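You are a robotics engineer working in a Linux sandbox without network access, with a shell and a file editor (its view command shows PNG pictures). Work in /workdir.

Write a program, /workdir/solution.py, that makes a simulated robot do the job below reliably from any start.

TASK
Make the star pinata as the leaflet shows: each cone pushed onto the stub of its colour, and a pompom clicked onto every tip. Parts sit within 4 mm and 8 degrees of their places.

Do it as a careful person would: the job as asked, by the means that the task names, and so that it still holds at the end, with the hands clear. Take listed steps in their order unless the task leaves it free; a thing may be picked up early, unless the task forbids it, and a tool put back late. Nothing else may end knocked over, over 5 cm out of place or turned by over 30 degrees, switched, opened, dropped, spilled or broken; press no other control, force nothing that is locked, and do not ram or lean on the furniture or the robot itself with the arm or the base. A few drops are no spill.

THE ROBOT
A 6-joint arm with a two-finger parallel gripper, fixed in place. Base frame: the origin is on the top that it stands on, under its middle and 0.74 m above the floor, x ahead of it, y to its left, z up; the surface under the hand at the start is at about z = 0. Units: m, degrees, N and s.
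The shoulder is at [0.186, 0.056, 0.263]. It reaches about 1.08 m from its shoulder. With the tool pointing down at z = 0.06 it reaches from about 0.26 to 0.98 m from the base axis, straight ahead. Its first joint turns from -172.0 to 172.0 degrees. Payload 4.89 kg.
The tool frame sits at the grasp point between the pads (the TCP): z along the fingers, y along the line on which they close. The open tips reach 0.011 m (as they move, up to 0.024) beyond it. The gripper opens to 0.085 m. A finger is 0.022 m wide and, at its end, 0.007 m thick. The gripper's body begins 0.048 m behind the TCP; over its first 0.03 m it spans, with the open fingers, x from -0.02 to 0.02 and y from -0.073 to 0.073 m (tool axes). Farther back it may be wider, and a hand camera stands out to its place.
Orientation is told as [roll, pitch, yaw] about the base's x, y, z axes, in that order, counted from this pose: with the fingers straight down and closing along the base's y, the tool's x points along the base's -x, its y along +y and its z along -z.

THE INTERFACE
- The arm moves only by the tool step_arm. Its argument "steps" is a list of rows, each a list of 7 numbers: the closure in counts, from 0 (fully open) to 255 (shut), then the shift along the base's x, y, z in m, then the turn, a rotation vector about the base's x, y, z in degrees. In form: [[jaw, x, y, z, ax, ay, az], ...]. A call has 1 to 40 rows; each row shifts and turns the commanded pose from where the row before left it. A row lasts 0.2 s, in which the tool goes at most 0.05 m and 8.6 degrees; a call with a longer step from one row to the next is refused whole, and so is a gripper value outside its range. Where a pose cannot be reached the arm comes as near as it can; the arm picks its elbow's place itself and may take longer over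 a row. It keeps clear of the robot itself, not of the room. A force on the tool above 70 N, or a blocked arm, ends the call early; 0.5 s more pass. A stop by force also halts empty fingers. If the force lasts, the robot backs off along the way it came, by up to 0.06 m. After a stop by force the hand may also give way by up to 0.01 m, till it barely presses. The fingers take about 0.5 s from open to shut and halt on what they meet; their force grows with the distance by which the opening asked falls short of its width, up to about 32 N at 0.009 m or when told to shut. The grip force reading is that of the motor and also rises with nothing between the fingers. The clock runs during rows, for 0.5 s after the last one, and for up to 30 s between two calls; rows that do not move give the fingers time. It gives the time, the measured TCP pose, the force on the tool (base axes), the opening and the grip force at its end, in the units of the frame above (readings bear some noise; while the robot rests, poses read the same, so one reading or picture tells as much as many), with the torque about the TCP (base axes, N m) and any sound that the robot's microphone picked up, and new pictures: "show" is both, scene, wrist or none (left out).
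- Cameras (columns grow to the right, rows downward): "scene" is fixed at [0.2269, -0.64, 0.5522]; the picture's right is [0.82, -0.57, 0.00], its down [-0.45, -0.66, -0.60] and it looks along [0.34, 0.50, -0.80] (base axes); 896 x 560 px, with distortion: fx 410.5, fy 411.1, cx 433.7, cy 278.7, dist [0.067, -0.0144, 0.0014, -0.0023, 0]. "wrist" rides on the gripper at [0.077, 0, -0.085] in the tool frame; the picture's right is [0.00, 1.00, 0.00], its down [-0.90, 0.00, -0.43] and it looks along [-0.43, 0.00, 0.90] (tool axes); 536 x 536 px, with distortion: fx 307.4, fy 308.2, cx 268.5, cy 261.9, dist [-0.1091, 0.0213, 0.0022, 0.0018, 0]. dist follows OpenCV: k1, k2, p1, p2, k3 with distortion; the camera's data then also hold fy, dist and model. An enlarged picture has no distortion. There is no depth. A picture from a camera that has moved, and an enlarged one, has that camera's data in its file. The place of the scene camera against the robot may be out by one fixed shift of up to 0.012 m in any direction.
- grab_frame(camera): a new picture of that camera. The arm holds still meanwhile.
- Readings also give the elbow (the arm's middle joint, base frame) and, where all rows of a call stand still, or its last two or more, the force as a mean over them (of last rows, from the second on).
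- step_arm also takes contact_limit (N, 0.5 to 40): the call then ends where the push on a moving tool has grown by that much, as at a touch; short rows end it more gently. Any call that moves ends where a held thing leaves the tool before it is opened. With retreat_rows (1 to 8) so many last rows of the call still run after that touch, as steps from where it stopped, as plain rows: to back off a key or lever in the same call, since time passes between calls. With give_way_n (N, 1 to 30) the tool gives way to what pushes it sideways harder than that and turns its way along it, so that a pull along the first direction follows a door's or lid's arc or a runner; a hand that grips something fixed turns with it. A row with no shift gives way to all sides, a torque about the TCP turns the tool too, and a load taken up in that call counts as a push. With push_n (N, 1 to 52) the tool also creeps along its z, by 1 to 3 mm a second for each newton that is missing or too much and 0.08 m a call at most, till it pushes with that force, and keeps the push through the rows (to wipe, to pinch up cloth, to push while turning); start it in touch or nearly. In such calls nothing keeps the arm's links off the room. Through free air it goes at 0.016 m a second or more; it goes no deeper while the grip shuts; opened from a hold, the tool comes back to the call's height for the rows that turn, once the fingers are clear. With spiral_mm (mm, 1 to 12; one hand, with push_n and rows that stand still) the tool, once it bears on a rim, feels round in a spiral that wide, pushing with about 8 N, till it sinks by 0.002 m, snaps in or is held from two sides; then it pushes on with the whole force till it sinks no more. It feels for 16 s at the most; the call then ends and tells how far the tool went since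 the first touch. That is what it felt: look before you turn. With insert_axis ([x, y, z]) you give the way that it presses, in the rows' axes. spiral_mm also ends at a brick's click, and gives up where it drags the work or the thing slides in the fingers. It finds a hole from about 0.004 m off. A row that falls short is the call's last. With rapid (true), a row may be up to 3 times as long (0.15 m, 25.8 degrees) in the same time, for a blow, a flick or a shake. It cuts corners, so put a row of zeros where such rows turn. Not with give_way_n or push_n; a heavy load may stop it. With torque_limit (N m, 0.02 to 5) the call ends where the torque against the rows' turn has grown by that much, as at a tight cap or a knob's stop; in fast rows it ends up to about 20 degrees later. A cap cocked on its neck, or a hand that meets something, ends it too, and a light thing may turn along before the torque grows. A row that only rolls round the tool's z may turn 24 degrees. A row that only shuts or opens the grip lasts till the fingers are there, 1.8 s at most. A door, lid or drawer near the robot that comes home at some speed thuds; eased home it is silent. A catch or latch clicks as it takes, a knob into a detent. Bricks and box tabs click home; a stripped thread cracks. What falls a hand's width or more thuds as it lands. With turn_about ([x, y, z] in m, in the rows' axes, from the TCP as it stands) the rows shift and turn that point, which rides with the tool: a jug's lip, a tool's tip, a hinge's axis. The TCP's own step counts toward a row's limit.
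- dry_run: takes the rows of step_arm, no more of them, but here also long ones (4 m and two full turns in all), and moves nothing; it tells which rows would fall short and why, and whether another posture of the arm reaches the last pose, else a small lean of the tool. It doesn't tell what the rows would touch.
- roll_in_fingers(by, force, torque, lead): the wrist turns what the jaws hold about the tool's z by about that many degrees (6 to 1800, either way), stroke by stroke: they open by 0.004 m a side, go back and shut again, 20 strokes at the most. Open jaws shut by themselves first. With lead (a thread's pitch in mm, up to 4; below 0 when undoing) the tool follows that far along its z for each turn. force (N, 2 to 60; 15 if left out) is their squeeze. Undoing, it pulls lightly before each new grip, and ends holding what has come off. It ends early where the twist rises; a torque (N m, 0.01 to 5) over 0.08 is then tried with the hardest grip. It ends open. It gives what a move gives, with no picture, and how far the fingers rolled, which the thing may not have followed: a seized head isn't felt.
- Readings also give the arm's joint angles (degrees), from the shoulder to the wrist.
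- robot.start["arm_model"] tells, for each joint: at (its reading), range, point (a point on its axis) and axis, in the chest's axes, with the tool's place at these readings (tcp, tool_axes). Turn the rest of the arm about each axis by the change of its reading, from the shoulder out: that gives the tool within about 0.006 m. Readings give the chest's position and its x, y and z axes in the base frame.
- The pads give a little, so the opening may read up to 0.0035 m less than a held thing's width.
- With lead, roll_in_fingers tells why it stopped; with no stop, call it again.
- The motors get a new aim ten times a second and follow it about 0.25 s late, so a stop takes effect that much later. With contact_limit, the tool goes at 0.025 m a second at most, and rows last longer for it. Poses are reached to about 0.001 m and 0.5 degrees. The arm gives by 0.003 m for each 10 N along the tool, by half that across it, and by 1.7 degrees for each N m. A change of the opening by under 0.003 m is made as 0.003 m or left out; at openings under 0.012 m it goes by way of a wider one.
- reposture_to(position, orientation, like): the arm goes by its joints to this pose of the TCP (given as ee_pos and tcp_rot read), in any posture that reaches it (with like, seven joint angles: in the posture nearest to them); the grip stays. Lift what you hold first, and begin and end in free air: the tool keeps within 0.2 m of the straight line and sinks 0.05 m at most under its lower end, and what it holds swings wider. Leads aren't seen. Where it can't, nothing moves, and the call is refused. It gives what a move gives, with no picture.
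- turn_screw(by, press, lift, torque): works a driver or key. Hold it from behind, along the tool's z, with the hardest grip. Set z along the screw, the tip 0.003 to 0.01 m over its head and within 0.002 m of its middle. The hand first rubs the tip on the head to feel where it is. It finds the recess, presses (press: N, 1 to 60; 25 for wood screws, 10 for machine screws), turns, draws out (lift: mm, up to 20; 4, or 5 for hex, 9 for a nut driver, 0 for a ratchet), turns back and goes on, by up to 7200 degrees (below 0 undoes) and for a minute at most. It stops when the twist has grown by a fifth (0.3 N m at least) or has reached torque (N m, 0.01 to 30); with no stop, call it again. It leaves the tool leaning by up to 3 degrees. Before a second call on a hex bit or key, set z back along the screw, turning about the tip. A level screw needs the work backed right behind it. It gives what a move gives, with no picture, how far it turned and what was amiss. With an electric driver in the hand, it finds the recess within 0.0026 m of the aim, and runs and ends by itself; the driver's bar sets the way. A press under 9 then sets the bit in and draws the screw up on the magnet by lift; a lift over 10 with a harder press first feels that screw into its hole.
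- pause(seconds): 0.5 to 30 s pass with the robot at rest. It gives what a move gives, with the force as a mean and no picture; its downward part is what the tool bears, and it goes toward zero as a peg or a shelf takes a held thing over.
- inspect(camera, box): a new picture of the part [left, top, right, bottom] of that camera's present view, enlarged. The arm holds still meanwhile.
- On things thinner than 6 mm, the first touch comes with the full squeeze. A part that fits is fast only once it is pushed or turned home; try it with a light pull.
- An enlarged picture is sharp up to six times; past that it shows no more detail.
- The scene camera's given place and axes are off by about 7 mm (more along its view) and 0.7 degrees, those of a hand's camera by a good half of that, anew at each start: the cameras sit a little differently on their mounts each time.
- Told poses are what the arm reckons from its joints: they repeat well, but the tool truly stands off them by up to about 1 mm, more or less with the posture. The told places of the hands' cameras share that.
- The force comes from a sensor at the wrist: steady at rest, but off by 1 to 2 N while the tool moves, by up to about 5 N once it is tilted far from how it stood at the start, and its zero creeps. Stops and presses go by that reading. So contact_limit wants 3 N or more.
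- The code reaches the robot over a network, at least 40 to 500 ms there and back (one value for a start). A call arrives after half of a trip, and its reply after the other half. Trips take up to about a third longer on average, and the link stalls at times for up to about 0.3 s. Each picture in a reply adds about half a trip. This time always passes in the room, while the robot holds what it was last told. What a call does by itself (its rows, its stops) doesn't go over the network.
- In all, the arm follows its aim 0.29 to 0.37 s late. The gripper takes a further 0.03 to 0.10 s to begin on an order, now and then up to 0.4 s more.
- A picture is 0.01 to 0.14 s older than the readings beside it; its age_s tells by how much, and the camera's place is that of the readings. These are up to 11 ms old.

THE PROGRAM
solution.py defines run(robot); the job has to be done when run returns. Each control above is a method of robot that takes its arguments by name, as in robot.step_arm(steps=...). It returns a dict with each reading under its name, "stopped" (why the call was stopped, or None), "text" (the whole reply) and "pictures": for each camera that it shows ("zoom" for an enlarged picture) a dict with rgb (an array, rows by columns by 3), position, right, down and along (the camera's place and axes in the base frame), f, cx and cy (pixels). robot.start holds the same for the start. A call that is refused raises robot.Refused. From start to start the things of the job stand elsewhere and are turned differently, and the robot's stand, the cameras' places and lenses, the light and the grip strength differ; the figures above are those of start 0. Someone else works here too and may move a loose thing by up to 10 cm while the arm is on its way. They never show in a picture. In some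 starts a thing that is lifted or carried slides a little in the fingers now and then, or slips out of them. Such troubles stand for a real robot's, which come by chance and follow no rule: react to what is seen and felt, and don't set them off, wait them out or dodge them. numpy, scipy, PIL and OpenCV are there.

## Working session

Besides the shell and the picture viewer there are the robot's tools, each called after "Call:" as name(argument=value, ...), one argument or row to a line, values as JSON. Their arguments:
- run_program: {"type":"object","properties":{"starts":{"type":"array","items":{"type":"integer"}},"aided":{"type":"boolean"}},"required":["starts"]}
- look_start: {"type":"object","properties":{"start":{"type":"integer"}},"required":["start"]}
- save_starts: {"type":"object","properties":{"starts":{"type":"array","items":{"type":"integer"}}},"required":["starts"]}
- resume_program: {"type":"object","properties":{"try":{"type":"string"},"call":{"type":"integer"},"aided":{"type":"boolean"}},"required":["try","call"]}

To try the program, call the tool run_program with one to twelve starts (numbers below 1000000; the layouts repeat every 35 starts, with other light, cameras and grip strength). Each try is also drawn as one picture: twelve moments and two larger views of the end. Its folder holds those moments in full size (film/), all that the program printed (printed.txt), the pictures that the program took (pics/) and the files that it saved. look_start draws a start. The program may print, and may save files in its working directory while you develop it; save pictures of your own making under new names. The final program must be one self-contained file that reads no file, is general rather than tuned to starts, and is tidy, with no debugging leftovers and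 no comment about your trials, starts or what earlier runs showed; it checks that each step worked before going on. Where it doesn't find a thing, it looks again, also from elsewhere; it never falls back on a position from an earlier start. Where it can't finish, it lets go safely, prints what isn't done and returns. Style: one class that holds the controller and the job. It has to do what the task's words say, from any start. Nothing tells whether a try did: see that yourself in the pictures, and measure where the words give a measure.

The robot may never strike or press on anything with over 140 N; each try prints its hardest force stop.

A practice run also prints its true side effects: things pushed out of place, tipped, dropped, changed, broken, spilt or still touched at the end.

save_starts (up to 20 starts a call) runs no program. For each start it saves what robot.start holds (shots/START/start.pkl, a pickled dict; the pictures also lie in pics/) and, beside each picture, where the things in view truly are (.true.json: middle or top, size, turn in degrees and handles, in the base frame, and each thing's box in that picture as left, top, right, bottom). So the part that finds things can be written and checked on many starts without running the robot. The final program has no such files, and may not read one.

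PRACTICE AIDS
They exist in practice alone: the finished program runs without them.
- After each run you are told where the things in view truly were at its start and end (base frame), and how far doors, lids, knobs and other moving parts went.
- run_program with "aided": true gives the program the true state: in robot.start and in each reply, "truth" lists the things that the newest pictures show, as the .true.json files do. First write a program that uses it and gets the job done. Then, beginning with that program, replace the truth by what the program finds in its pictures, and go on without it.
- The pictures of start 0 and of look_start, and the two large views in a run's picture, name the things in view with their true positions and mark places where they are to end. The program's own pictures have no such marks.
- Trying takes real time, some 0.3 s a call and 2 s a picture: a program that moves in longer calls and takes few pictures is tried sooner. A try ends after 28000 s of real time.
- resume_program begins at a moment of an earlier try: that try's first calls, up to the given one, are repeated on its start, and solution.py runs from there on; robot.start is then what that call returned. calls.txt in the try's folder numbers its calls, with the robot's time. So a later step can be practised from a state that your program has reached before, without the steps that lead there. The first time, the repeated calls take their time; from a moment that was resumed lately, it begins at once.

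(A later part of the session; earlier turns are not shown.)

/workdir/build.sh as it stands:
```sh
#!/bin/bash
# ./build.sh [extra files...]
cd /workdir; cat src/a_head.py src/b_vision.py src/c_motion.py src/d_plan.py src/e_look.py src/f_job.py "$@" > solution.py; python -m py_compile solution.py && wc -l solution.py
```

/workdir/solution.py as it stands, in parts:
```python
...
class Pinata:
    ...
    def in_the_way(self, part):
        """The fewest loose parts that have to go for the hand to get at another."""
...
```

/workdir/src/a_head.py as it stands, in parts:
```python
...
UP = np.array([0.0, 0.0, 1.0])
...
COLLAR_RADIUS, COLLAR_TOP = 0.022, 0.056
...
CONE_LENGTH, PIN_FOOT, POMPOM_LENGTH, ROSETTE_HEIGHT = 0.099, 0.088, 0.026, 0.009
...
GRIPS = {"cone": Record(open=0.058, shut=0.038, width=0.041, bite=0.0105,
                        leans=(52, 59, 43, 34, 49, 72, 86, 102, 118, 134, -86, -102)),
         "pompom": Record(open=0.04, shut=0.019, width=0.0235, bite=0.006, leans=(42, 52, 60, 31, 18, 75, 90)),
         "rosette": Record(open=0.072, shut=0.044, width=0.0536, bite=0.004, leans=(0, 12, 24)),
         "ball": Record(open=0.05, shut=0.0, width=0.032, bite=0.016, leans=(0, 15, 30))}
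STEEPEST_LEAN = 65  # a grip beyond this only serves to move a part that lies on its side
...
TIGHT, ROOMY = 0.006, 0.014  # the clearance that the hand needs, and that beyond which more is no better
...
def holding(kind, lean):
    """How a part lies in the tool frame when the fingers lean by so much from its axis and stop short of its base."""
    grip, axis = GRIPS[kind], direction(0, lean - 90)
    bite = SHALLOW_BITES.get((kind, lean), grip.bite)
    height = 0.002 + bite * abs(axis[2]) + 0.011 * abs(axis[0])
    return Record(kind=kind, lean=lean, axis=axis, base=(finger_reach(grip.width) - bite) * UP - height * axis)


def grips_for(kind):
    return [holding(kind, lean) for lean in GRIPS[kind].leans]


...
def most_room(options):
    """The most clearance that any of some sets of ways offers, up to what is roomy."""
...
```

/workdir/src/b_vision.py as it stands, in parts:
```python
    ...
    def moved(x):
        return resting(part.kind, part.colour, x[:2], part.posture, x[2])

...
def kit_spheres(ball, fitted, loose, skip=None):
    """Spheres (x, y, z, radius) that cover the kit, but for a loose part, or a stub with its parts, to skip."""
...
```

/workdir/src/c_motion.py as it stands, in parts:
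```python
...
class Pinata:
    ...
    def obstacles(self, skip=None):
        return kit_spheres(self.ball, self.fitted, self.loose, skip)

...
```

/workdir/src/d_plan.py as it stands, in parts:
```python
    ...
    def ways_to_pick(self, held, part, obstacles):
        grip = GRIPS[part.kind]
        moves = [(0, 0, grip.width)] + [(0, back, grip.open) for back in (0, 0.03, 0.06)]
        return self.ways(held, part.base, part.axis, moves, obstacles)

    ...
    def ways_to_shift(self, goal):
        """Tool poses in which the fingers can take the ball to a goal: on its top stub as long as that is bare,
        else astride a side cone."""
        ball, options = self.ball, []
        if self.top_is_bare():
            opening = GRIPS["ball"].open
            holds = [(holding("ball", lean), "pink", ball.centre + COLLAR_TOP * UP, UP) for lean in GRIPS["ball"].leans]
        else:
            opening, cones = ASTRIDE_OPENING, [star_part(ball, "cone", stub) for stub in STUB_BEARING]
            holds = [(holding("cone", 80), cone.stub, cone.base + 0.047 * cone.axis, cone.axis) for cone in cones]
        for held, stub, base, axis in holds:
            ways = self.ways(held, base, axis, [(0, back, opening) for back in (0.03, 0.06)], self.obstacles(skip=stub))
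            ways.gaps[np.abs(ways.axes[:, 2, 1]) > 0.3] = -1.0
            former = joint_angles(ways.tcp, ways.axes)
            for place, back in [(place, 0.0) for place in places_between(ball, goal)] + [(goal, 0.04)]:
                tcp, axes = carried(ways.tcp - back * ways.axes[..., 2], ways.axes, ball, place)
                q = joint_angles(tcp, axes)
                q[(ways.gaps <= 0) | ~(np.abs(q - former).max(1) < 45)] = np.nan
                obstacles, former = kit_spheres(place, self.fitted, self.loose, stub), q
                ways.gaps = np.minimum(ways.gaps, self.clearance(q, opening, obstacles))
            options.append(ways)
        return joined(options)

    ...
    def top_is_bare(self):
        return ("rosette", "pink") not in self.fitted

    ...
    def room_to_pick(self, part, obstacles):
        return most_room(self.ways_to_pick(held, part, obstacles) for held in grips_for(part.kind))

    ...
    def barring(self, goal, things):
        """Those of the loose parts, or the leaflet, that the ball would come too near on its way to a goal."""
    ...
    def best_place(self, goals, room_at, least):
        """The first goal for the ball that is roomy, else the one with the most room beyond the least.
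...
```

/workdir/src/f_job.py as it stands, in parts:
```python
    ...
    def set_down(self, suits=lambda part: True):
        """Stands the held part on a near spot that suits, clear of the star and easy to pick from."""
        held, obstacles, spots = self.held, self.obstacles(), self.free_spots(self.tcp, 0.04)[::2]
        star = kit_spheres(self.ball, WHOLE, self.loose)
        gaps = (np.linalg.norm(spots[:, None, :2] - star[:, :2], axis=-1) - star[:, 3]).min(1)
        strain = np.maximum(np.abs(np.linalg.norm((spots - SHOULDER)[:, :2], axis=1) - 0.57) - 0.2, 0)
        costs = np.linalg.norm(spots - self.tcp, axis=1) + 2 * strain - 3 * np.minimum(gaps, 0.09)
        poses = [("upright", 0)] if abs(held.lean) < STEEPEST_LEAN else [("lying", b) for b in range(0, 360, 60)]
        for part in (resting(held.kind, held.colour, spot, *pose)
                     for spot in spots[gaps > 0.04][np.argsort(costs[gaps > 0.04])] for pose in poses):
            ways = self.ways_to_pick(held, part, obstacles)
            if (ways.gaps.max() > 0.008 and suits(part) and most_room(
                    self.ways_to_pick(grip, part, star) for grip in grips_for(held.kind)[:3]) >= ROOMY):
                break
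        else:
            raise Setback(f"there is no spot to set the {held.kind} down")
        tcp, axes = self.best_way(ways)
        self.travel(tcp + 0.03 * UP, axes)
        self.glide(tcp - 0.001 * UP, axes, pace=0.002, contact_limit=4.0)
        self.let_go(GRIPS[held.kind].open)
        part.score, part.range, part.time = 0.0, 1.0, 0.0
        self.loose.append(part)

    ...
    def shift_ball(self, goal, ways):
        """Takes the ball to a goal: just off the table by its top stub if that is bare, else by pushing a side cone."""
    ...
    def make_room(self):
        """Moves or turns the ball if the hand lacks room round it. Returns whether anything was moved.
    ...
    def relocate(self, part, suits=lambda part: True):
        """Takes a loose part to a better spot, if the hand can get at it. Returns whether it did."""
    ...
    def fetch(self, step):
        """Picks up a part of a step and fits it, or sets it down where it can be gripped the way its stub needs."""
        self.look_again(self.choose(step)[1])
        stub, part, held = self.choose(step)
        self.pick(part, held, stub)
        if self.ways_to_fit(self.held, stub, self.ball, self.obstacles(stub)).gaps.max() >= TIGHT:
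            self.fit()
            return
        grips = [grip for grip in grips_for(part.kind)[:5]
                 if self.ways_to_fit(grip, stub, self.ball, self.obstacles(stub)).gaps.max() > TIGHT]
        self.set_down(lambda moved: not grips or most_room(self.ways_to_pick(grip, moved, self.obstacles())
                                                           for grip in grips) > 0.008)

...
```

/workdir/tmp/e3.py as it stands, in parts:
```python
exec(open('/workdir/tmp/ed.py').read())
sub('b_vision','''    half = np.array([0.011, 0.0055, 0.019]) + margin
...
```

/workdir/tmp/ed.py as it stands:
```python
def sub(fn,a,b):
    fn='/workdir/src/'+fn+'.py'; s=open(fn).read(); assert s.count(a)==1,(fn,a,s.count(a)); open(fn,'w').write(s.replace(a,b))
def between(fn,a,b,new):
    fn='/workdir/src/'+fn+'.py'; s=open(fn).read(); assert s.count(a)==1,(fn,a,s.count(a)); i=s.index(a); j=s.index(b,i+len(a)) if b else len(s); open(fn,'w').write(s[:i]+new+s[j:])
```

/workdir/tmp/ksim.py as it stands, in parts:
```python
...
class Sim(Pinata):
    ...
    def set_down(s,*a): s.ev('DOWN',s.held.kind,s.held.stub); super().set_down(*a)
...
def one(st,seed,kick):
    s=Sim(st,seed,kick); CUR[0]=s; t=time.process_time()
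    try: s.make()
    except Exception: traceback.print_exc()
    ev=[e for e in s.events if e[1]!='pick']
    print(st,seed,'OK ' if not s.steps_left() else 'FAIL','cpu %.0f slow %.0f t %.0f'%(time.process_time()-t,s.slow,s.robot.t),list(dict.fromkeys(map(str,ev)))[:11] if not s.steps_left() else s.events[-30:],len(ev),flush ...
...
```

```bash
cd /workdir && cat src/b_vision.py
```

```text
def lathe(profile):
    """A solid of revolution about z, as rings of points. The solid fills the room between successive rings."""
    heights, radii = np.array(profile, float).T
    along = np.concatenate([[0.0], np.cumsum(np.hypot(np.diff(heights), np.diff(radii)))])
    stations = np.union1d(along, np.arange(0, along[-1], 0.012))
    return np.array([np.interp(s, along, radii) * direction(np.arange(0, 360, 7.5)) + np.interp(s, along, heights) * UP
                     for s in stations])


def leaflet_sheet(reach):
    """A sheet as wide as the leaflet that runs from the middle of its lower edge along a vector."""
    return np.array([[(x, 0, 0) + t * reach for t in np.linspace(0, 1, 12)]
                     for x in np.linspace(-1, 1, 12) * LEAFLET_WIDTH / 2])


SHAPES = {
    "cone": lathe([(0.0, 0.0211), (0.014, 0.0212), (0.022, 0.0203), (0.0226, 0.0194), (PIN_FOOT, 0.0046),
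                   (PIN_FOOT + 1e-4, 0.0033), (0.098, 0.0033), (CONE_LENGTH, 0.0025)]),
    "pompom": lathe([(0.0, 0.0118), (0.007, 0.0136), (0.012, 0.0142), (0.018, 0.0142), (0.0225, 0.0127),
                     (0.0265, 0.0093), (0.028, 0.0045)]),
    "rosette": np.array([[r * direction(b) + h * UP for r, h in ((0.0166, 0), (0.0265, 0), (0.0265, ROSETTE_HEIGHT),
                                                                 (0.0166, ROSETTE_HEIGHT))]
                         for b in np.linspace(0, 360, 49)]),
    "sphere": lathe([(-BALL_RADIUS * np.cos(a), BALL_RADIUS * np.sin(a)) for a in np.linspace(0.3, 2.8, 8)]),
    "foot": lathe([(-BALL_HEIGHT, 0.053), (0.006 - BALL_HEIGHT, 0.053), (-0.05, 0.028)]),
    **{name: lathe([(COLLAR_TOP - 0.0015, COLLAR_RADIUS), (COLLAR_TOP, COLLAR_RADIUS), (COLLAR_TOP + 1e-4, STUB_RADIUS),
                    (end - STUB_CHAMFER, STUB_RADIUS), (end, STUB_RADIUS - STUB_CHAMFER)])
       for name, end in (("side stub", SIDE_STUB_END), ("top stub", TOP_STUB_END))},
    "ringed stub": lathe([(COLLAR_TOP + ROSETTE_HEIGHT, STUB_RADIUS), (TOP_STUB_END - STUB_CHAMFER, STUB_RADIUS),
                          (TOP_STUB_END, STUB_RADIUS - STUB_CHAMFER)]),
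    "board": leaflet_sheet(LEAFLET_HEIGHT * direction(90, LEAFLET_LEAN)),
    "stand": leaflet_sheet(LEAFLET_DEPTH * direction(90)),
    "plate": PLATE_HALF * np.array([[(-1, -1, z), (1, -1, z), (1, 1, z), (-1, 1, z)] for z in (-1, 1)]),
}


def piece(shape, colour, origin, axes):
    """A placed solid. Without a colour it only hides what lies behind it."""
    return Record(rings=SHAPES[shape], colour=colour, origin=np.asarray(origin, float), axes=axes)


def project(view, points):
    """Pixels of points; those behind the camera fall far outside the picture."""
    local = (points - view.eye) @ view.axes
    return view.centre + view.f * local[..., :2] / np.maximum(local[..., 2:], 1e-3)


def rays(view, pixels):
    flat = (np.asarray(pixels, float) - view.centre) / view.f
    return np.concatenate([flat, np.ones(flat.shape[:-1] + (1,))], -1) @ view.axes.T


def sample(image, pixels, outside=0):
    """The values of an image at pixels."""
    x, y = np.moveaxis(np.rint(np.clip(pixels, -1, 1e4)).astype(int), -1, 0)
    inside = (x >= 0) & (y >= 0) & (x < image.shape[1]) & (y < image.shape[0])
    return np.where(inside, image[y * inside, x * inside], outside)


def silhouette(view, solid):
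    mask = np.zeros(view.rgb.shape[:2], np.uint8)
    points = solid.origin + solid.rings @ solid.axes.T
    ahead = (((points - view.eye) @ view.axes[:, 2]) > 0.005).all(1)
    rings = np.rint(16 * np.clip(project(view, points), -2e4, 2e4)).astype(np.int32)
    for k in np.flatnonzero(ahead[1:] & ahead[:-1]):
        cv2.fillConvexPoly(mask, cv2.convexHull(np.vstack(rings[k:k + 2])), 1, shift=4)
    return mask


def table_colour(rgb, blind, former):
    """The colour of the table in a picture, or the former one if the picture shows little of it."""
    pixels = rgb[::4, ::4][~blind[::4, ::4]].astype(float)
    ratio = pixels / former
    alike = (ratio.min(1) > 0.82 * ratio.max(1)) & (pixels[:, 1] > 35)
    return np.median(pixels[alike], 0) if alike.mean() > 0.2 else former


def colour_masks(smooth, table):
    """Which pixels may show each colour, and their hues."""
    hue, saturation, value = cv2.split(cv2.cvtColor(smooth / table.astype(np.float32), cv2.COLOR_RGB2HSV))
    hue = (hue + 125) % 360 - 125
    masks = {colour: np.any([(hue >= h0) & (hue <= h1) & (saturation >= s0) & (saturation <= s1)
                             & (value >= v0) & (value <= v1) for (h0, h1), (s0, s1), (v0, v1) in ranges], 0)
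             for colour, ranges in COLOURS.items()}
    masks["yellow"] |= smooth[..., :2].min(-1) > 245  # the gold foil glares
    return masks, hue


def hidden_by_hand(view, opening, margin):
    """Which pixels the fingers or the palm may cover."""
    size, tip = view.rgb.shape[0], finger_reach(opening)
    grid = (np.mgrid[0:size:4, 0:size:4].T + 1.5).astype(float)
    eye, lines = view.tool[1].T @ (view.eye - view.tool[0]), unit(rays(view, grid)) @ view.tool[1]
    spheres = hand_spheres(opening)
    spheres = spheres[(spheres[:, 2] < tip - 0.04) & (spheres[:, 2] > -0.09)]
    middles = spheres[:, :3] - eye
    hidden = ((middles ** 2).sum(1) - np.maximum(lines @ middles.T, 0) ** 2 < (spheres[:, 3] + margin) ** 2).any(-1)
    hidden |= -lines[..., 0] > 1.5 * lines[..., 2]
    half = np.array([0.011, 0.0055, 0.019]) + margin
    for side in (-1, 1):
        middle = np.array([0, side * (opening / 2 + 0.0055), tip - 0.019]) - eye
        walls = np.array([middle - half, middle + half])[:, None, None] / (lines + 1e-9)
        hidden |= walls.min(0).max(-1) < walls.max(0).min(-1)
    return cv2.resize(hidden.astype(np.uint8), (size, size), interpolation=cv2.INTER_NEAREST) > 0


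def grow(mask, pixels):
    size = 2 * int(max(1, round(pixels))) + 1
    return cv2.dilate(mask.astype(np.uint8), np.ones((size, size), np.uint8)) > 0


def distance_to(view, solid):
    return np.linalg.norm(solid.origin + solid.axes @ solid.rings.mean((0, 1)) - view.eye)


def match_outlines(view, pieces, reach):
    """Seeks the outline of each coloured piece in the picture, at most reach (m) from where it should be.

    Yields the piece's index, points on it, their outward normals in the picture, how many pixels farther out
    the picture shows them (NaN if it does not) and the size of a pixel."""
    masks = [silhouette(view, solid) for solid in pieces]
    covered = view.blind.copy()
    for index in np.argsort([distance_to(view, solid) for solid in pieces]):
        solid, mask = pieces[index], masks[index]
        if solid.colour and mask.any():
            pixel = distance_to(view, solid) / view.f
            border = np.vstack(cv2.findContours(mask, cv2.RETR_LIST, cv2.CHAIN_APPROX_NONE)[0])[:, 0]
            border = border[::max(1, len(border) // 200)]
            soft = cv2.GaussianBlur(mask.astype(np.float32), (0, 0), 2.0)
            normals = -unit(np.stack([sample(soft, border + step) - sample(soft, border - step)
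                                      for step in np.eye(2)], -1))
            alike = sum((other for k, other in enumerate(masks) if k != index and pieces[k].colour == solid.colour),
                        covered.astype(np.uint8))
            depth = max(2.0, 0.0015 / pixel)
            seen = np.all([sample(alike, border + t * normals, 1) == 0 for t in (-depth, 0, depth)], 0)
            border, normals = border[seen], normals[seen]
            if len(border) > 3:
                span = max(reach / pixel, 1.5)
                step = max(0.5, span / 24)
                window, edge = int(max(2.0, 0.003 / pixel, span / 2) / step), int(max(1.0, 1.25 / step))
                t = np.arange(-int(span / step) - window, int(span / step) + window + 1) * step
                line = (border[:, None] + t[:, None] * normals[:, None]).astype(np.float32)
                total = np.cumsum(sample(view.masks[solid.colour], line), 1)
                tone = cv2.remap(view.tone, line, None, cv2.INTER_LINEAR, borderMode=cv2.BORDER_REPLICATE)
                k = np.arange(window, len(t) - window)
                gate = (2 * total[:, k] - total[:, k - window] - total[:, k + window]) / window
                contrast = np.linalg.norm(tone[:, k + edge] - tone[:, k - edge], axis=-1)
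                best = np.argmax(gate * contrast * (1 - 0.3 * np.abs(t[k]) / span), 1)
                found = (gate[np.arange(len(best)), best] > 0.3) & (best > 0) & (best < len(k) - 1)
                local = solid.rings.reshape(-1, 3)
                nearest = cKDTree(project(view, solid.origin + local @ solid.axes.T)).query(border)[1]
                yield index, local[nearest], normals, np.where(found, t[k][best], np.nan), pixel
        covered |= mask > 0


def fit_outlines(scenes, start, spread, reaches):
    """Moves a model until its outlines lie on those in the pictures.

    scenes(x) lists (view, pieces) for the parameters x, which may stray from start by about spread.
    Returns the parameters and the share of the outlines that agree with the pictures."""
    start, spread = np.array(start, float), np.array(spread, float)
    x, share = start.copy(), 0.0
    for reach in reaches:
        matches = [(k, *match) for k, (view, pieces) in enumerate(scenes(x))
                   for match in match_outlines(view, pieces, reach)]
        if sum(len(match[2]) for match in matches) < 12:
            return x, 0.0

        def outward(state):
            placed, parts = scenes(state), []
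            for k, index, local, normals, _, pixel in matches:
                view, solid = placed[k][0], placed[k][1][index]
                parts.append((project(view, solid.origin + local @ solid.axes.T) * normals).sum(1) * pixel)
            return np.concatenate(parts)

        gaps = np.concatenate([match[4] * match[5] for match in matches])
        pixels = np.concatenate([np.full(len(match[4]), match[5]) for match in matches])
        found, gaps = ~np.isnan(gaps), np.nan_to_num(gaps)
        now = outward(x)
        slope = np.column_stack([(outward(x + 0.01 * s) - now) / 0.01 for s in np.diag(spread)])
        noise, step = np.maximum(np.maximum(pixels, 0.0003), reach / 4), np.zeros(len(x))
        for _ in range(8):
            weight = found / (noise ** 2 + (gaps - slope @ step) ** 2) / 8
            step = np.linalg.solve((slope.T * weight) @ slope + np.eye(len(x)),
                                   (slope.T * weight) @ gaps - (x - start) / spread)
        x = x + step * spread
        share = np.mean(found & (np.abs(gaps - slope @ step) < np.maximum(0.0009, 1.3 * pixels)))
    return x, float(share)


def likeness(view, solid, hidden):
    """How well a piece explains the picture: its colour within the outline less that just outside it,
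    the share of the table just outside it, and the share of the piece that is in sight."""
    mask = silhouette(view, solid)
    band = int(max(3, 0.005 * view.f / distance_to(view, solid)))
    x, y, w, h = cv2.boundingRect(mask)
    if min(x, y) < 1 or x + w >= mask.shape[1] or y + h >= mask.shape[0] or not w:
        return 0.0, 0.0, 0.0
    window = np.s_[max(0, y - band):y + h + band, max(0, x - band):x + w + band]
    body, shown = mask[window] > 0, ~hidden[window]
    inside, around = body & shown, grow(body, band) & ~body & shown
    if not inside.any() or not around.any():
        return 0.0, 0.0, 0.0
    colour = view.masks[solid.colour][window]
    return (colour[inside].sum() / (inside.sum() + colour[around].sum()), view.masks["table"][window][around].mean(),
            inside.sum() / body.sum())


def part_piece(part, colour=True):
    return piece(part.kind, colour and part.colour, part.base, frame_along(part.axis, SLANT))


def resting(kind, colour, spot, posture, bearing=0.0):
    """A part on the table, 'upright' or 'lying', with its middle above a spot."""
    length, radius, dip = RESTING[kind]
    axis, height = (UP, 0.0) if posture == "upright" else (direction(bearing, -dip), radius * np.cos(np.radians(dip)))
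    base = np.array([spot[0], spot[1], height]) - 0.35 * length * axis * (1, 1, 0)
    return Record(kind=kind, colour=colour, base=base, axis=axis, spot=np.array(spot[:2]), posture=posture,
                  bearing=bearing)


def stood_up(pompom):
    """A pompom is about as long as it is wide. Only to be moved, it can be gripped as if it stood, however it lies."""
    return resting(pompom.kind, pompom.colour, pompom.base + POMPOM_LENGTH / 2 * pompom.axis, "upright")


def refit(views, part, others, reaches):
    """A part on the table, moved to where the pictures show it, and how well it agrees with them."""
    def moved(x):
        return resting(part.kind, part.colour, x[:2], part.posture, x[2])

    x, share = fit_outlines(lambda x: [(view, [part_piece(moved(x))] + others) for view in views],
                            [*part.spot, part.bearing], [0.02, 0.02, 30.0], reaches)
    return moved(x), share


def explain_blob(view, kind, colour, middle, hidden, postures):
    """The pose on the table in which a part best explains a blob round a pixel, and its likeness."""
    tried = []
    for posture in postures:
        for bearing in np.arange(0, 360, 20) if posture == "lying" else [0.0]:
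            aim, part = middle, None
            for _ in range(2):
                ray = rays(view, aim)
                part = resting(kind, colour, view.eye - ray * (view.eye[2] - 0.015) / min(ray[2], -0.1), posture, bearing)
                moments = cv2.moments(silhouette(view, part_piece(part)), True)
                if moments["m00"]:
                    aim = aim + middle - np.array([moments["m10"], moments["m01"]]) / moments["m00"]
            tried.append((likeness(view, part_piece(part), hidden)[0], part))
    return max(tried, key=lambda entry: entry[0])


def find_parts(view, kinds, others):
    """The parts of the given (kind, colour) that stand or lie on the table in a picture."""
    hidden = view.blind.copy()
    for solid in others:
        hidden |= grow(silhouette(view, solid), 2)
    found = []
    for kind, colour in kinds:
        mask = (view.masks[colour] & ~hidden).astype(np.uint8)
        mask = cv2.morphologyEx(mask, cv2.MORPH_CLOSE, np.ones((3, 3), np.uint8))
        count, labels, stats, middles = cv2.connectedComponentsWithStats(mask)
        for label in range(1, count):
            ray = rays(view, middles[label])
            depth = view.eye[2] / max(-ray[2], 1e-3)
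            area = stats[label, cv2.CC_STAT_AREA] * (depth / view.f) ** 2 / np.linalg.norm(ray)
            spot = view.eye + depth * ray
            if not 0.3 < area / BLOB_AREA[kind] < 2.6 or depth > 1.0 or np.linalg.norm(spot - SHOULDER) > 1.25:
                continue
            x, y, w, h = stats[label, :4]
            if min(x, y) < 2 or max(x + w, y + h) > len(mask) - 2:
                continue
            low, high = MIDDLE_HUE.get(colour, (-125, 235))
            if not low < np.median(view.hue[labels == label]) < high:
                continue
            best = None
            for posture in ("upright", "lying") if kind == "cone" else ("upright",):
                score, part = explain_blob(view, kind, colour, middles[label], hidden, [posture])
                if score > 0.3 and (best is None or best.score < 0.75):
                    part, share = refit([view], part, others, (0.01, 0.005, 0.003))
                    score, table, shown = likeness(view, part_piece(part), hidden)
                    part.score = (score + share) / 2 - 0.05 * (posture != "upright")
                    if table > 0.3 and shown > 0.55 and part.score > (best.score if best else 0.6):
                        best = part
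                if best and best.score >= 0.75:
                    break
            found += [best] if best else []
    return found


def gone(view, part, hidden):
    """Whether a picture shows the place of a part without the part."""
    score, _, shown = likeness(view, part_piece(part), hidden)
    return shown > 0.7 and score < 0.15 and np.linalg.norm(part.base - view.eye) < 0.8


def star_part(ball, kind, colour, sagging=True):
    """Where a part sits on the ball. The side cones sag a little on their stubs."""
    if colour == "pink":
        axis = UP
        base = (COLLAR_TOP + (kind != "rosette") * ROSETTE_HEIGHT) * UP
    else:
        axis = direction(ball.bearing + STUB_BEARING[colour], STUB_RISE - sagging * CONE_SAG)
        base = (COLLAR_TOP + sagging * 0.0015) * direction(ball.bearing + STUB_BEARING[colour], STUB_RISE)
    return Record(kind=kind, colour=PART_COLOUR.get(kind, colour), stub=colour,
                  base=ball.centre + base + (kind == "pompom") * PIN_FOOT * axis, axis=axis)


def stub_piece(ball, colour, ringed):
    """A stub. The top one may be ringed by the rosette, which hides its collar."""
    shape = "side stub" if colour != "pink" else "ringed stub" if ringed else "top stub"
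    return piece(shape, colour, ball.centre, frame_along(stub_end(ball, colour)[1], SLANT))


def ball_pieces(ball, fitted):
    """The ball with the parts that are on it."""
    return ([piece(shape, None, ball.centre, np.eye(3)) for shape in ("sphere", "foot")]
            + [stub_piece(ball, stub, ("rosette", "pink") in fitted) for stub in STUBS if ("cone", stub) not in fitted]
            + [part_piece(star_part(ball, *entry)) for entry in sorted(fitted)])


def plain(pieces):
    """The same pieces as things that only hide others."""
    return [Record(rings=solid.rings, colour=None, origin=solid.origin, axes=solid.axes) for solid in pieces]


def ball_at(x):
    return Record(centre=np.array([x[0], x[1], BALL_HEIGHT]), bearing=x[2])


def refit_ball(views, ball, fitted, others, reaches):
    x, share = fit_outlines(lambda x: [(view, ball_pieces(ball_at(x), fitted) + others) for view in views],
                            [*ball.centre[:2], ball.bearing], [0.02, 0.02, 15.0], reaches)
    return ball_at(x), share


def find_ball(view, fitted, others):
    """The ball, if a picture shows at least four of its stubs or of the cones on them."""
    spots = np.mgrid[-0.5:0.5:0.01, -0.5:0.5:0.01].reshape(2, -1).T
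    sight = view.axes[:, 2] / max(-view.axes[2, 2], 0.5)
    spots += (view.eye + (view.eye[2] - BALL_HEIGHT) * sight)[:2]
    centres = np.column_stack([spots, np.full(len(spots), BALL_HEIGHT)])
    blur = 0.006 * view.f / max(view.eye[2] - BALL_HEIGHT, 0.15)
    soft = {colour: cv2.GaussianBlur((view.masks[colour] & ~view.blind).astype(np.float32), (0, 0), blur)
            for colour in STUBS}
    bearings = np.arange(0, 360, 10)
    around = project(view, centres + 0.069 * direction(bearings, STUB_RISE)[:, None])
    score = sample(soft["pink"], project(view, centres + 0.077 * UP)) + sum(
        np.roll(sample(soft[colour], around), -offset // 10, 0) for colour, offset in STUB_BEARING.items())
    k, spot = np.unravel_index(np.argmax(score), score.shape)
    if score[k, spot] < 2.8:
        return None
    ball, share = refit_ball([view], ball_at([*spots[spot], bearings[k]]), fitted, others, (0.012, 0.006, 0.003, 0.003))
    ball.share, ball.score = share, score[k, spot]
    return ball if share > 0.4 else None


def leaflet_pieces(leaflet):
    return [piece(shape, "board", leaflet.foot, turn("z", leaflet.bearing)) for shape in ("board", "stand")]


def find_leaflet(views, ball, others):
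    """The leaflet: the place, facing the ball, where most pictures show paper on its board and none beside it."""
    cell, shares = 0.02, (0.1, 0.35, 0.6, 0.85, 1.15)
    grid = np.stack(np.meshgrid(*[np.arange(-1.3, 1.3, cell)] * 2, [0.0]), -1)[:, :, 0]
    slope = LEAFLET_HEIGHT * direction(90, LEAFLET_LEAN)
    votes = np.zeros((len(shares), len(views), *grid.shape[:2]), np.float32)
    for k, view in enumerate(views):
        hidden = view.blind | np.any([silhouette(view, solid) for solid in others], 0)
        paper = cv2.morphologyEx((view.masks["paper"] & ~hidden).astype(np.uint8), cv2.MORPH_CLOSE, np.ones((13, 13)))
        view.masks["board"] = cv2.morphologyEx(paper, cv2.MORPH_OPEN, np.ones((5, 5))) > 0
        vote = np.where(hidden, 0, 2.0 * view.masks["board"] - 1)
        votes[:, k] = [sample(vote, project(view, grid + share * slope[2] * UP)) for share in shares]
    evidence = votes.sum(1) / np.sqrt(np.maximum(np.abs(votes).sum(1), 1))
    best = (0.0, None)
    for bearing in np.arange(0, 360, 6):
        total = 0
        for level, share in zip(evidence, shares):
            kernel = np.zeros((41, 41), np.float32)
            for across in np.linspace(-0.26, 0.26, 14):
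                x, y, _ = np.rint(turn("z", bearing) @ (share * slope + (across, 0, 0)) / cell).astype(int)
                kernel[20 + y, 20 + x] += 1.0 if share < 1 and abs(across) < LEAFLET_WIDTH / 2 else -0.5
            total = total + cv2.filter2D(level, -1, kernel, borderType=cv2.BORDER_CONSTANT)
        total *= (grid - ball.centre) @ direction(bearing + 90) > 0.04
        if total.max() > best[0]:
            best = (total.max(), [*grid.reshape(-1, 3)[total.argmax(), :2], bearing])
    if best[0] < 30:
        return None

    def placed(x):
        return Record(foot=np.array([x[0], x[1], 0.0]), bearing=x[2])

    x, share = fit_outlines(lambda x: [(view, leaflet_pieces(placed(x)) + others) for view in views],
                            best[1], [0.05, 0.05, 15.0], (0.04, 0.04, 0.02, 0.012, 0.012))
    found = placed(x)
    found.share, found.score = share, best[0]
    return found


def remounted(view, mount):
    """A view from a camera that sits off its told place by mount: a shift and a turn in the tool frame."""
    tool = view.tool[1]
    twist = Rotation.from_rotvec(tool @ mount[3:], degrees=True).as_matrix()
    return Record(**{**vars(view), "eye": view.told[0] + tool @ mount[:3], "axes": twist @ view.told[1]})


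def fit_mount(views, ball, others):
    """The camera's mount and the ball's place that make pictures of the ball from several sides agree."""
    def scenes(x):
        pieces = ball_pieces(ball_at(x), set()) + others
        return [(remounted(view, x[3:]), pieces) for view in views]

    x, share = fit_outlines(scenes, [*ball.centre[:2], ball.bearing] + 6 * [0.0],
                            [0.02, 0.02, 10.0] + 3 * [0.006] + 3 * [0.5], np.geomspace(0.025, 0.0012, 10))
    return x[3:], ball_at(x), share


def displaced(solid, pivot, x):
    """A piece shifted by x[:3] and turned about a pivot by x[3:]."""
    twist = Rotation.from_rotvec(x[3:], degrees=True).as_matrix()
    return Record(rings=solid.rings, colour=solid.colour, origin=pivot + x[:3] + twist @ (solid.origin - pivot),
                  axes=twist @ solid.axes)


def fit_piece(views, solid, pivot, others, spread, reaches):
    """A piece moved to where the pictures show it, and how well it agrees with them.

    spread tells how far it may be off: across its axis, along it (m) and in tilt (degrees)."""
    def placed(x):
        return displaced(solid, pivot, np.concatenate([solid.axes @ x[:3], solid.axes[:, :2] @ x[3:]]))

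    x, share = fit_outlines(lambda x: [(view, [placed(x)] + others) for view in views], np.zeros(5),
                            np.repeat(spread, (2, 1, 2)), reaches)
    return placed(x), share


def centre_pompom(view, solid, reach):
    """A pompom shifted across its axis to where a close picture shows its rings of flaps, and how clear they are.

    It mirrors its surroundings, so this goes by the direction of edges alone."""
    axis = solid.axes[:, 2]
    middle = solid.origin + 0.02 * axis
    pixel = (middle - view.eye) @ view.axes[:, 2] / view.f
    grey = np.log(cv2.GaussianBlur(view.rgb.astype(np.float32).mean(-1), (0, 0), 1.5) + 12)
    slope = (cv2.Sobel(grey, -1, 1, 0) + 1j * cv2.Sobel(grey, -1, 0, 1)) / 8
    edges = np.where(view.blind, 0, slope ** 2 / (np.abs(slope) ** 2 + 0.012 ** 2))
    heights, radii = FLAP_RINGS.T[..., None, None]
    spokes = radii * direction(np.arange(0, 360, 3)) @ solid.axes.T
    points = solid.origin + heights * axis + spokes
    facing = (unit(spokes + (heights - 0.014) * axis) * unit(view.eye - points)).sum(-1) > -0.25
    places = project(view, points)
    tangents = unit(np.roll(places, 1, 1) - np.roll(places, -1, 1)) @ (1, 1j)
    rings = np.zeros(grey.shape, complex)
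    np.add.at(rings, tuple(np.clip(np.rint(places[facing]).astype(int), 0, len(grey) - 1).T[::-1]), -tangents[facing] ** 2)
    match = np.fft.ifft2(np.fft.fft2(edges) * np.fft.fft2(rings).conj()).real / facing.sum()
    span = int(reach / pixel)
    match = cv2.GaussianBlur(np.roll(match, (span, span), (0, 1)), (0, 0), 0.00025 / pixel)[:2 * span + 1, :2 * span + 1]
    ray = rays(view, project(view, middle) + np.array(np.unravel_index(match.argmax(), match.shape))[::-1] - span)
    shift = view.eye + ray * ((middle - view.eye) @ axis) / (ray @ axis) - middle
    return displaced(solid, middle, np.append(shift, np.zeros(3))), match.max()


def examine(view, part, others):
    """A loose part as a close picture shows it, and how well it agrees with it.

    Only from so near does a pompom that has fallen over look different from one that stands."""
    reaches = (0.008, 0.004, 0.002, 0.0015)
    if part.kind != "pompom":
        return refit([view], part, others, reaches)
    poses = [("upright", 0.0)] + [("lying", part.bearing + twist) for twist in range(0, 360, 45)]
    fits = [refit([view], resting(part.kind, part.colour, part.spot, *pose), others, reaches) for pose in poses]
    return max(fits, key=lambda fit: fit[1] + centre_pompom(view, part_piece(fit[0]), 0.002)[1])


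def kit_spheres(ball, fitted, loose, skip=None):
    """Spheres (x, y, z, radius) that cover the kit, but for a loose part, or a stub with its parts, to skip."""
    found = [[(0.0, 0.0, -1.0, 0.0)]] + [part_spheres(part.kind, part.base, part.axis) for part in loose
                                         if part is not skip]
    if ball is not None:
        foot = ball.centre + 0.04 * direction(np.arange(0, 360, 30)) - (BALL_HEIGHT - 0.006) * UP
        found += [[(*ball.centre, 0.058), (*(ball.centre - 0.07 * UP), 0.036)], np.column_stack([foot, [0.016] * 12])]
        for stub in STUBS:
            if stub != skip and ("cone", stub) not in fitted:
                end, axis = stub_end(ball, stub)
                found.append([(*(end - 0.011 * axis), 0.019)])
        for part in (star_part(ball, kind, stub) for kind, stub in fitted if stub != skip):
            found.append(part_spheres(part.kind, part.base, part.axis))
    return np.vstack(found)


def stub_end(ball, stub):
    axis = star_part(ball, "cone", stub, sagging=False).axis
    return ball.centre + (TOP_STUB_END if stub == "pink" else SIDE_STUB_END) * axis, axis


def outwardness(ball, stub):
    """How far a stub points away from the robot."""
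    return stub_end(ball, stub)[1] @ unit((ball.centre - SHOULDER) * (1, 1, 0))


def places_between(ball, goal):
    """Places of the ball, close together, on its straight way to a goal."""
    shift, twist = goal.centre - ball.centre, goal.bearing - ball.bearing
    return [Record(centre=ball.centre + share * shift, bearing=ball.bearing + share * twist)
            for share in np.linspace(0, 1, int(max(np.linalg.norm(shift) / 0.02, abs(twist) / 8)) + 2)]


def carried(tcp, axes, ball, place):
    """Tool poses as they become when they go along with the ball to another place."""
    twist = turn("z", place.bearing - ball.bearing)
    return place.centre + (tcp - ball.centre) @ twist.T, twist @ axes


def seat_of(ball, kind, stub):
    """What a part goes onto: its piece, its end and axis, how deep the part slides on and how wide it is."""
    if kind == "pompom":
        cone = star_part(ball, "cone", stub)
        return Record(piece=part_piece(cone), length=CONE_LENGTH, end=cone.base + CONE_LENGTH * cone.axis,
                      axis=cone.axis, depth=CONE_LENGTH - PIN_FOOT, radius=0.007)
    end, axis = stub_end(ball, stub)
    return Record(piece=stub_piece(ball, stub, kind == "cone"), length=(end - ball.centre) @ axis, end=end, axis=axis,
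                  depth=(end - star_part(ball, kind, stub, sagging=False).base) @ axis, radius=STUB_RADIUS)


def leaflet_distance(leaflet, points):
    """Distance to the wedge that holds the leaflet and its stand. Until it is found it may stand anywhere."""
    if leaflet is None:
        return np.maximum(points[..., 2] - 0.26, 0.36 - np.linalg.norm(points[..., :2] - SHOULDER[:2], axis=-1))
    x, y, z = np.moveaxis((points - leaflet.foot) @ turn("z", leaflet.bearing), -1, 0)
    _, c, s = direction(90, LEAFLET_LEAN)
    faces = np.array([np.abs(x) - LEAFLET_WIDTH / 2, z * c - y * s,
                      np.maximum(y * c + z * s - LEAFLET_HEIGHT, y - LEAFLET_DEPTH)])
    return np.linalg.norm(np.maximum(faces, 0), axis=0) + np.minimum(faces.max(0), 0) - 0.008


def swung_back(leaflet, done, twist):
    """The leaflet once its end near the robot, turned back by so many degrees already, is turned back to twist.

    Its middle gives way only in the first third of the swing."""
    axes = turn("z", leaflet.bearing)
    side = np.sign((leaflet.foot - SHOULDER) @ axes[:, 0])
    shift = LEAFLET_PLAY * np.diff(np.minimum(3 * np.array([done, twist]) / LEAFLET_SWING, 1)) * axes @ (side, 1, 0)
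    bearing = leaflet.bearing - side * (twist - done)
    return Record(foot=leaflet.foot + shift + (axes - turn("z", bearing)) @ (0, 0.085, 0), bearing=bearing)


def top_edge(leaflet):
    """The tool pose that holds the leaflet by the middle of its top edge. The tool's x points to the near end."""
    board = turn("z", leaflet.bearing) @ frame_along(direction(90, LEAFLET_LEAN), (1, 0, 0))
    edge = leaflet.foot + LEAFLET_HEIGHT * board[:, 2]
    return edge, frame_along(-board[:, 2], np.sign((SHOULDER - edge) @ board[:, 0]) * board[:, 0])
```

```bash
cd /workdir && cp -r src src_ctx8a && python - <<'E'
exec(open('/workdir/tmp/ed.py').read())
sub('f_job','''        poses = [("upright", 0)] if abs(held.lean) < STEEPEST_LEAN else [("lying", b) for b in range(0, 360, 60)]
''','''        upright = abs(held.lean) < STEEPEST_LEAN
        poses, room = ([("upright", 0)], ROOMY) if upright else ([("lying", b) for b in range(0, 360, 60)], 0.008)
''')
sub('f_job','''for grip in grips_for(held.kind)[:3]) >= ROOMY):''','''for grip in grips_for(held.kind)[:3]) >= room):''')
sub('f_job','''        self.set_down(lambda moved: not grips or most_room(self.ways_to_pick(grip, moved, self.obstacles())
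                                                           for grip in grips) > 0.008)''','''        self.set_down(lambda moved: not grips or moved.posture == "lying"
                      or most_room(self.ways_to_pick(grip, moved, self.obstacles()) for grip in grips) > 0.008)''')
sub('d_plan','''        return ("rosette", "pink") not in self.fitted''','''        return ("cone", "pink") not in self.fitted''')
sub('d_plan','''            opening = GRIPS["ball"].open
            holds = [(holding("ball", lean), "pink", ball.centre + COLLAR_TOP * UP, UP) for lean in GRIPS["ball"].leans]''','''            opening, rise = GRIPS["ball"].open, COLLAR_TOP + (("rosette", "pink") in self.fitted) * ROSETTE_HEIGHT
            holds = [(holding("ball", lean), "pink", ball.centre + rise * UP, UP) for lean in GRIPS["ball"].leans]''')
E
./build.sh src/z_debug.py; cat tmp/fake.py | head -20
export OMP_NUM_THREADS=1 OPENBLAS_NUM_THREADS=1
(DROP=0.1 python tmp/ksim.py 0.04 1 4 5 6 7 8 9 10 11 12 13 14 15 16 17 18 19 > tmp/k1.txt 2>&1 &) ; DROP=0.1 timeout 560 python tmp/ksim.py 0.04 1 20 21 22 23 24 25 26 27 28 29 30 31 32 33 34 > tmp/k2.txt 2>&1; cut -c1-60 tmp/k1.txt tmp/k2.txt
```

```text
2039 solution.py
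exec(open('tmp/dev.py').read())
exec(''.join(open(f'src/{n}.py').read() for n in('a_head','b_vision','c_motion','d_plan','e_look','f_job')))
def fake(st,LF):
    s=Pinata(Record(start=pickle.load(open(f'shots/{st}/start.pkl','rb')))); t=L[st][0]; s.ball=ball_at([*t['centre'][:2],t['yaw']]); s.leaflet=LF and Record(**LF[st])
    s.loose=[resting(q['name'].split()[1],{'gold':'yellow'}.get(q['name'].split()[0],q['name'].split()[0]),q['centre'],'upright') for q in L[st][1:]]; return s
4 1 OK  cpu 65 slow 49 t 561 ["(0, 'DOWN', 'pompom', None)",
5 1 OK  cpu 28 slow 0 t 714 ["(0, 'DOWN', 'pompom', None)", 
6 1 OK  cpu 40 slow 19 t 706 ["(0, 'DOWN', 'pompom', None)",
7 1 OK  cpu 40 slow 8 t 757 ["(0, 'SHIFT', 122, 0)", "(0, 'D
8 1 OK  cpu 85 slow 1 t 850 ["(2, 'drop', 'cone', 123)", "(2
9 1 OK  cpu 14 slow 0 t 549 ["(10, 'DOWN', 'pompom', None)",
10 1 OK  cpu 45 slow 8 t 947 ["(0, 'SHIFT', 72, 0)", "(0, 'D
11 1 OK  cpu 28 slow 5 t 732 ["(0, 'SHIFT', 72, 10)", "(0, '
12 1 OK  cpu 19 slow 1 t 629 ["(0, 'SHIFT', 57, 0)", "(1, 'k
13 1 OK  cpu 25 slow 3 t 720 ["(0, 'SWING', np.float64(3.5))
14 1 OK  cpu 22 slow 1 t 723 ["(0, 'SHIFT', 0, -10)", "(0, '
15 1 OK  cpu 46 slow 21 t 661 ["(0, 'SHIFT', 60, 0)", "(1, '
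20 1 OK  cpu 27 slow 8 t 714 ["(0, 'SHIFT', 63, -10)", "(4, 
21 1 OK  cpu 18 slow 0 t 666 ["(4, 'drop', 'cone', 189)", "(
22 1 OK  cpu 18 slow 1 t 688 ["(0, 'SHIFT', 0, 30)", "(0, 'D
23 1 OK  cpu 19 slow 2 t 619 ["(0, 'SHIFT', 85, -20)", "(0, 
```

```bash
cd /workdir; pgrep -af ksim; cut -c1-60 tmp/k1.txt tmp/k2.txt; grep -n "top_is_bare(self)" -A1 src/d_plan.py
```

```text
4 1 OK  cpu 65 slow 49 t 561 ["(0, 'DOWN', 'pompom', None)",
5 1 OK  cpu 28 slow 0 t 714 ["(0, 'DOWN', 'pompom', None)", 
6 1 OK  cpu 40 slow 19 t 706 ["(0, 'DOWN', 'pompom', None)",
7 1 OK  cpu 40 slow 8 t 757 ["(0, 'SHIFT', 122, 0)", "(0, 'D
8 1 OK  cpu 85 slow 1 t 850 ["(2, 'drop', 'cone', 123)", "(2
9 1 OK  cpu 14 slow 0 t 549 ["(10, 'DOWN', 'pompom', None)",
10 1 OK  cpu 45 slow 8 t 947 ["(0, 'SHIFT', 72, 0)", "(0, 'D
11 1 OK  cpu 28 slow 5 t 732 ["(0, 'SHIFT', 72, 10)", "(0, '
12 1 OK  cpu 19 slow 1 t 629 ["(0, 'SHIFT', 57, 0)", "(1, 'k
13 1 OK  cpu 25 slow 3 t 720 ["(0, 'SWING', np.float64(3.5))
14 1 OK  cpu 22 slow 1 t 723 ["(0, 'SHIFT', 0, -10)", "(0, '
15 1 OK  cpu 46 slow 21 t 661 ["(0, 'SHIFT', 60, 0)", "(1, '
16 1 OK  cpu 485 slow 112 t 926 ["(0, 'SHIFT', 0, 20)", "(6,
17 1 OK  cpu 124 slow 109 t 659 ["(0, 'DOWN', 'pompom', None
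18 1 OK  cpu 24 slow 0 t 726 ["(2, 'drop', 'cone', 154)", "(
19 1 OK  cpu 22 slow 1 t 728 ["(0, 'DOWN', 'cone', None)", "
20 1 OK  cpu 27 slow 8 t 714 ["(0, 'SHIFT', 63, -10)", "(4, 
21 1 OK  cpu 18 slow 0 t 666 ["(4, 'drop', 'cone', 189)", "(
22 1 OK  cpu 18 slow 1 t 688 ["(0, 'SHIFT', 0, 30)", "(0, 'D
23 1 OK  cpu 19 slow 2 t 619 ["(0, 'SHIFT', 85, -20)", "(0, 
76:    def top_is_bare(self):
77-        return ("cone", "pink") not in self.fitted
```

```bash
cd /workdir && export OMP_NUM_THREADS=1 OPENBLAS_NUM_THREADS=1; grep "^16 \|^17 \|^4 " tmp/k1.txt | cut -c1-600
(DROP=0.1 python tmp/ksim.py 0.04 1 25 26 27 28 29 30 31 32 33 34 > tmp/k3.txt 2>&1 &)
cat > tmp/kv.py <<'E'
# verbose ksim
import sys,time
a=sys.argv[1:]; sys.argv=['x']; __name__='k'
exec(open('/workdir/tmp/ksim.py').read())
T0=time.process_time()
def ev(s,*x): s.events.append((len(s.fitted),)+x); print('%.0f'%(time.process_time()-T0),len(s.fitted),*x,flush=True) if x[0]!='pick' else 0
Sim.ev=ev
one(int(a[2]),int(a[1]),float(a[0]))
E
DROP=0.1 timeout 400 python tmp/kv.py 0.04 1 24 | cut -c1-160 | head -50
```

```text
4 1 OK  cpu 65 slow 49 t 561 ["(0, 'DOWN', 'pompom', None)", "(0, 'SHIFT', 57, 10)", "(14, 'TURN', 0, -20)"] 3
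16 1 OK  cpu 485 slow 112 t 926 ["(0, 'SHIFT', 0, 20)", "(6, 'drop', 'rosette', 191)", "(7, 'drop', 'cone', 77)", "(7, 'SHIFT', 152, 0)", "(7, 'SHIFT', 117, 10)", "(7, 'SHIFT', 45, 30)", "(7, 'kick', -84, 41)", "(7, 'SHIFT', 82, 0)", "(7, 'DOWN', 'cone', None)", "(9, 'kick', -43, 70)", "(11, 'drop', 'pompom', 256)"] 22
17 1 OK  cpu 124 slow 109 t 659 ["(0, 'DOWN', 'pompom', None)", "(0, 'SHIFT', 117, -10)", "(5, 'kick', 74, -53)", "(10, 'drop', 'pompom', 164)", "(14, 'DOWN', 'pompom', 'blue')"] 5
1 0 SHIFT 28 -20
4 1 DOWN cone purple
6 2 DOWN cone None
13 7 drop cone 126
75 7 SHIFT 40 -20
76 7 SHIFT 40 20
137 7 SHIFT 40 -20
138 7 SHIFT 40 20
200 7 SHIFT 40 -20
201 7 SHIFT 40 20
263 7 SHIFT 40 -20
264 7 SHIFT 40 20
323 7 SHIFT 40 -20
324 7 SHIFT 40 20
382 7 SHIFT 40 -20
384 7 SHIFT 40 20
```

```bash
cd /workdir && python - <<'E'
exec(open('/workdir/tmp/ed.py').read())
between('f_job','''        goal, ways = self.best_place(goals, room_at, least) or (None, None)''','''    def make_room(self):''','''        def in_the_way(part):
            return self.barring(goal, [part]) or (self.room_to_pick(part, kit_spheres(goal, self.fitted, []))
                                                  < TIGHT <= self.room_to_pick(part, self.obstacles(part)))

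        goal, ways = self.best_place(goals, room_at, least) or (None, None)
        part = goal and next(filter(in_the_way, self.loose), None)
        if part:
            return self.relocate(part, lambda moved: not in_the_way(moved))
        if goal:
            self.shift_ball(goal, ways)
        return bool(goal)

''')
E
export OMP_NUM_THREADS=1 OPENBLAS_NUM_THREADS=1; cut -c1-60 tmp/k3.txt; DROP=0.1 timeout 400 python tmp/kv.py 0.04 1 24 | cut -c1-160 | head -50
```

```text
25 1 OK  cpu 182 slow 42 t 837 ["(0, 'SHIFT', 20, 0)", "(0, 
26 1 OK  cpu 22 slow 2 t 696 ["(0, 'kick', 87, 38)", "(0, 'D
27 1 OK  cpu 17 slow 1 t 552 ["(0, 'SHIFT', 40, -20)"] 1
28 1 OK  cpu 51 slow 30 t 728 ["(0, 'SWING', np.float64(7.0)
29 1 OK  cpu 75 slow 49 t 770 ["(0, 'DOWN', 'cone', None)", 
1 0 SHIFT 28 -20
4 1 DOWN cone purple
6 2 DOWN cone None
13 7 drop cone 126
72 7 SHIFT 40 -20
73 7 DOWN cone None
75 7 SHIFT 40 20
24 1 OK  cpu 84 slow 2 t 712 ["(0, 'SHIFT', 28, -20)", "(1, 'DOWN', 'cone', 'purple')", "(2, 'DOWN', 'cone', None)", "(7, 'drop', 'cone', 126)", "(7, 'SHIFT', 4
```

```bash
cd /workdir && ./build.sh src/z_debug.py && cut -c1-60 tmp/k3.txt | tail -5
```

```text
2043 solution.py
28 1 OK  cpu 51 slow 30 t 728 ["(0, 'SWING', np.float64(7.0)
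29 1 OK  cpu 75 slow 49 t 770 ["(0, 'DOWN', 'cone', None)", 
30 1 OK  cpu 63 slow 7 t 794 ["(0, 'SHIFT', 57, 0)", "(0, 'D
31 1 OK  cpu 42 slow 26 t 619 ["(0, 'SHIFT', 82, -20)", "(1,
32 1 OK  cpu 16 slow 4 t 545 ["(0, 'SHIFT', 20, -20)", "(9, 
```

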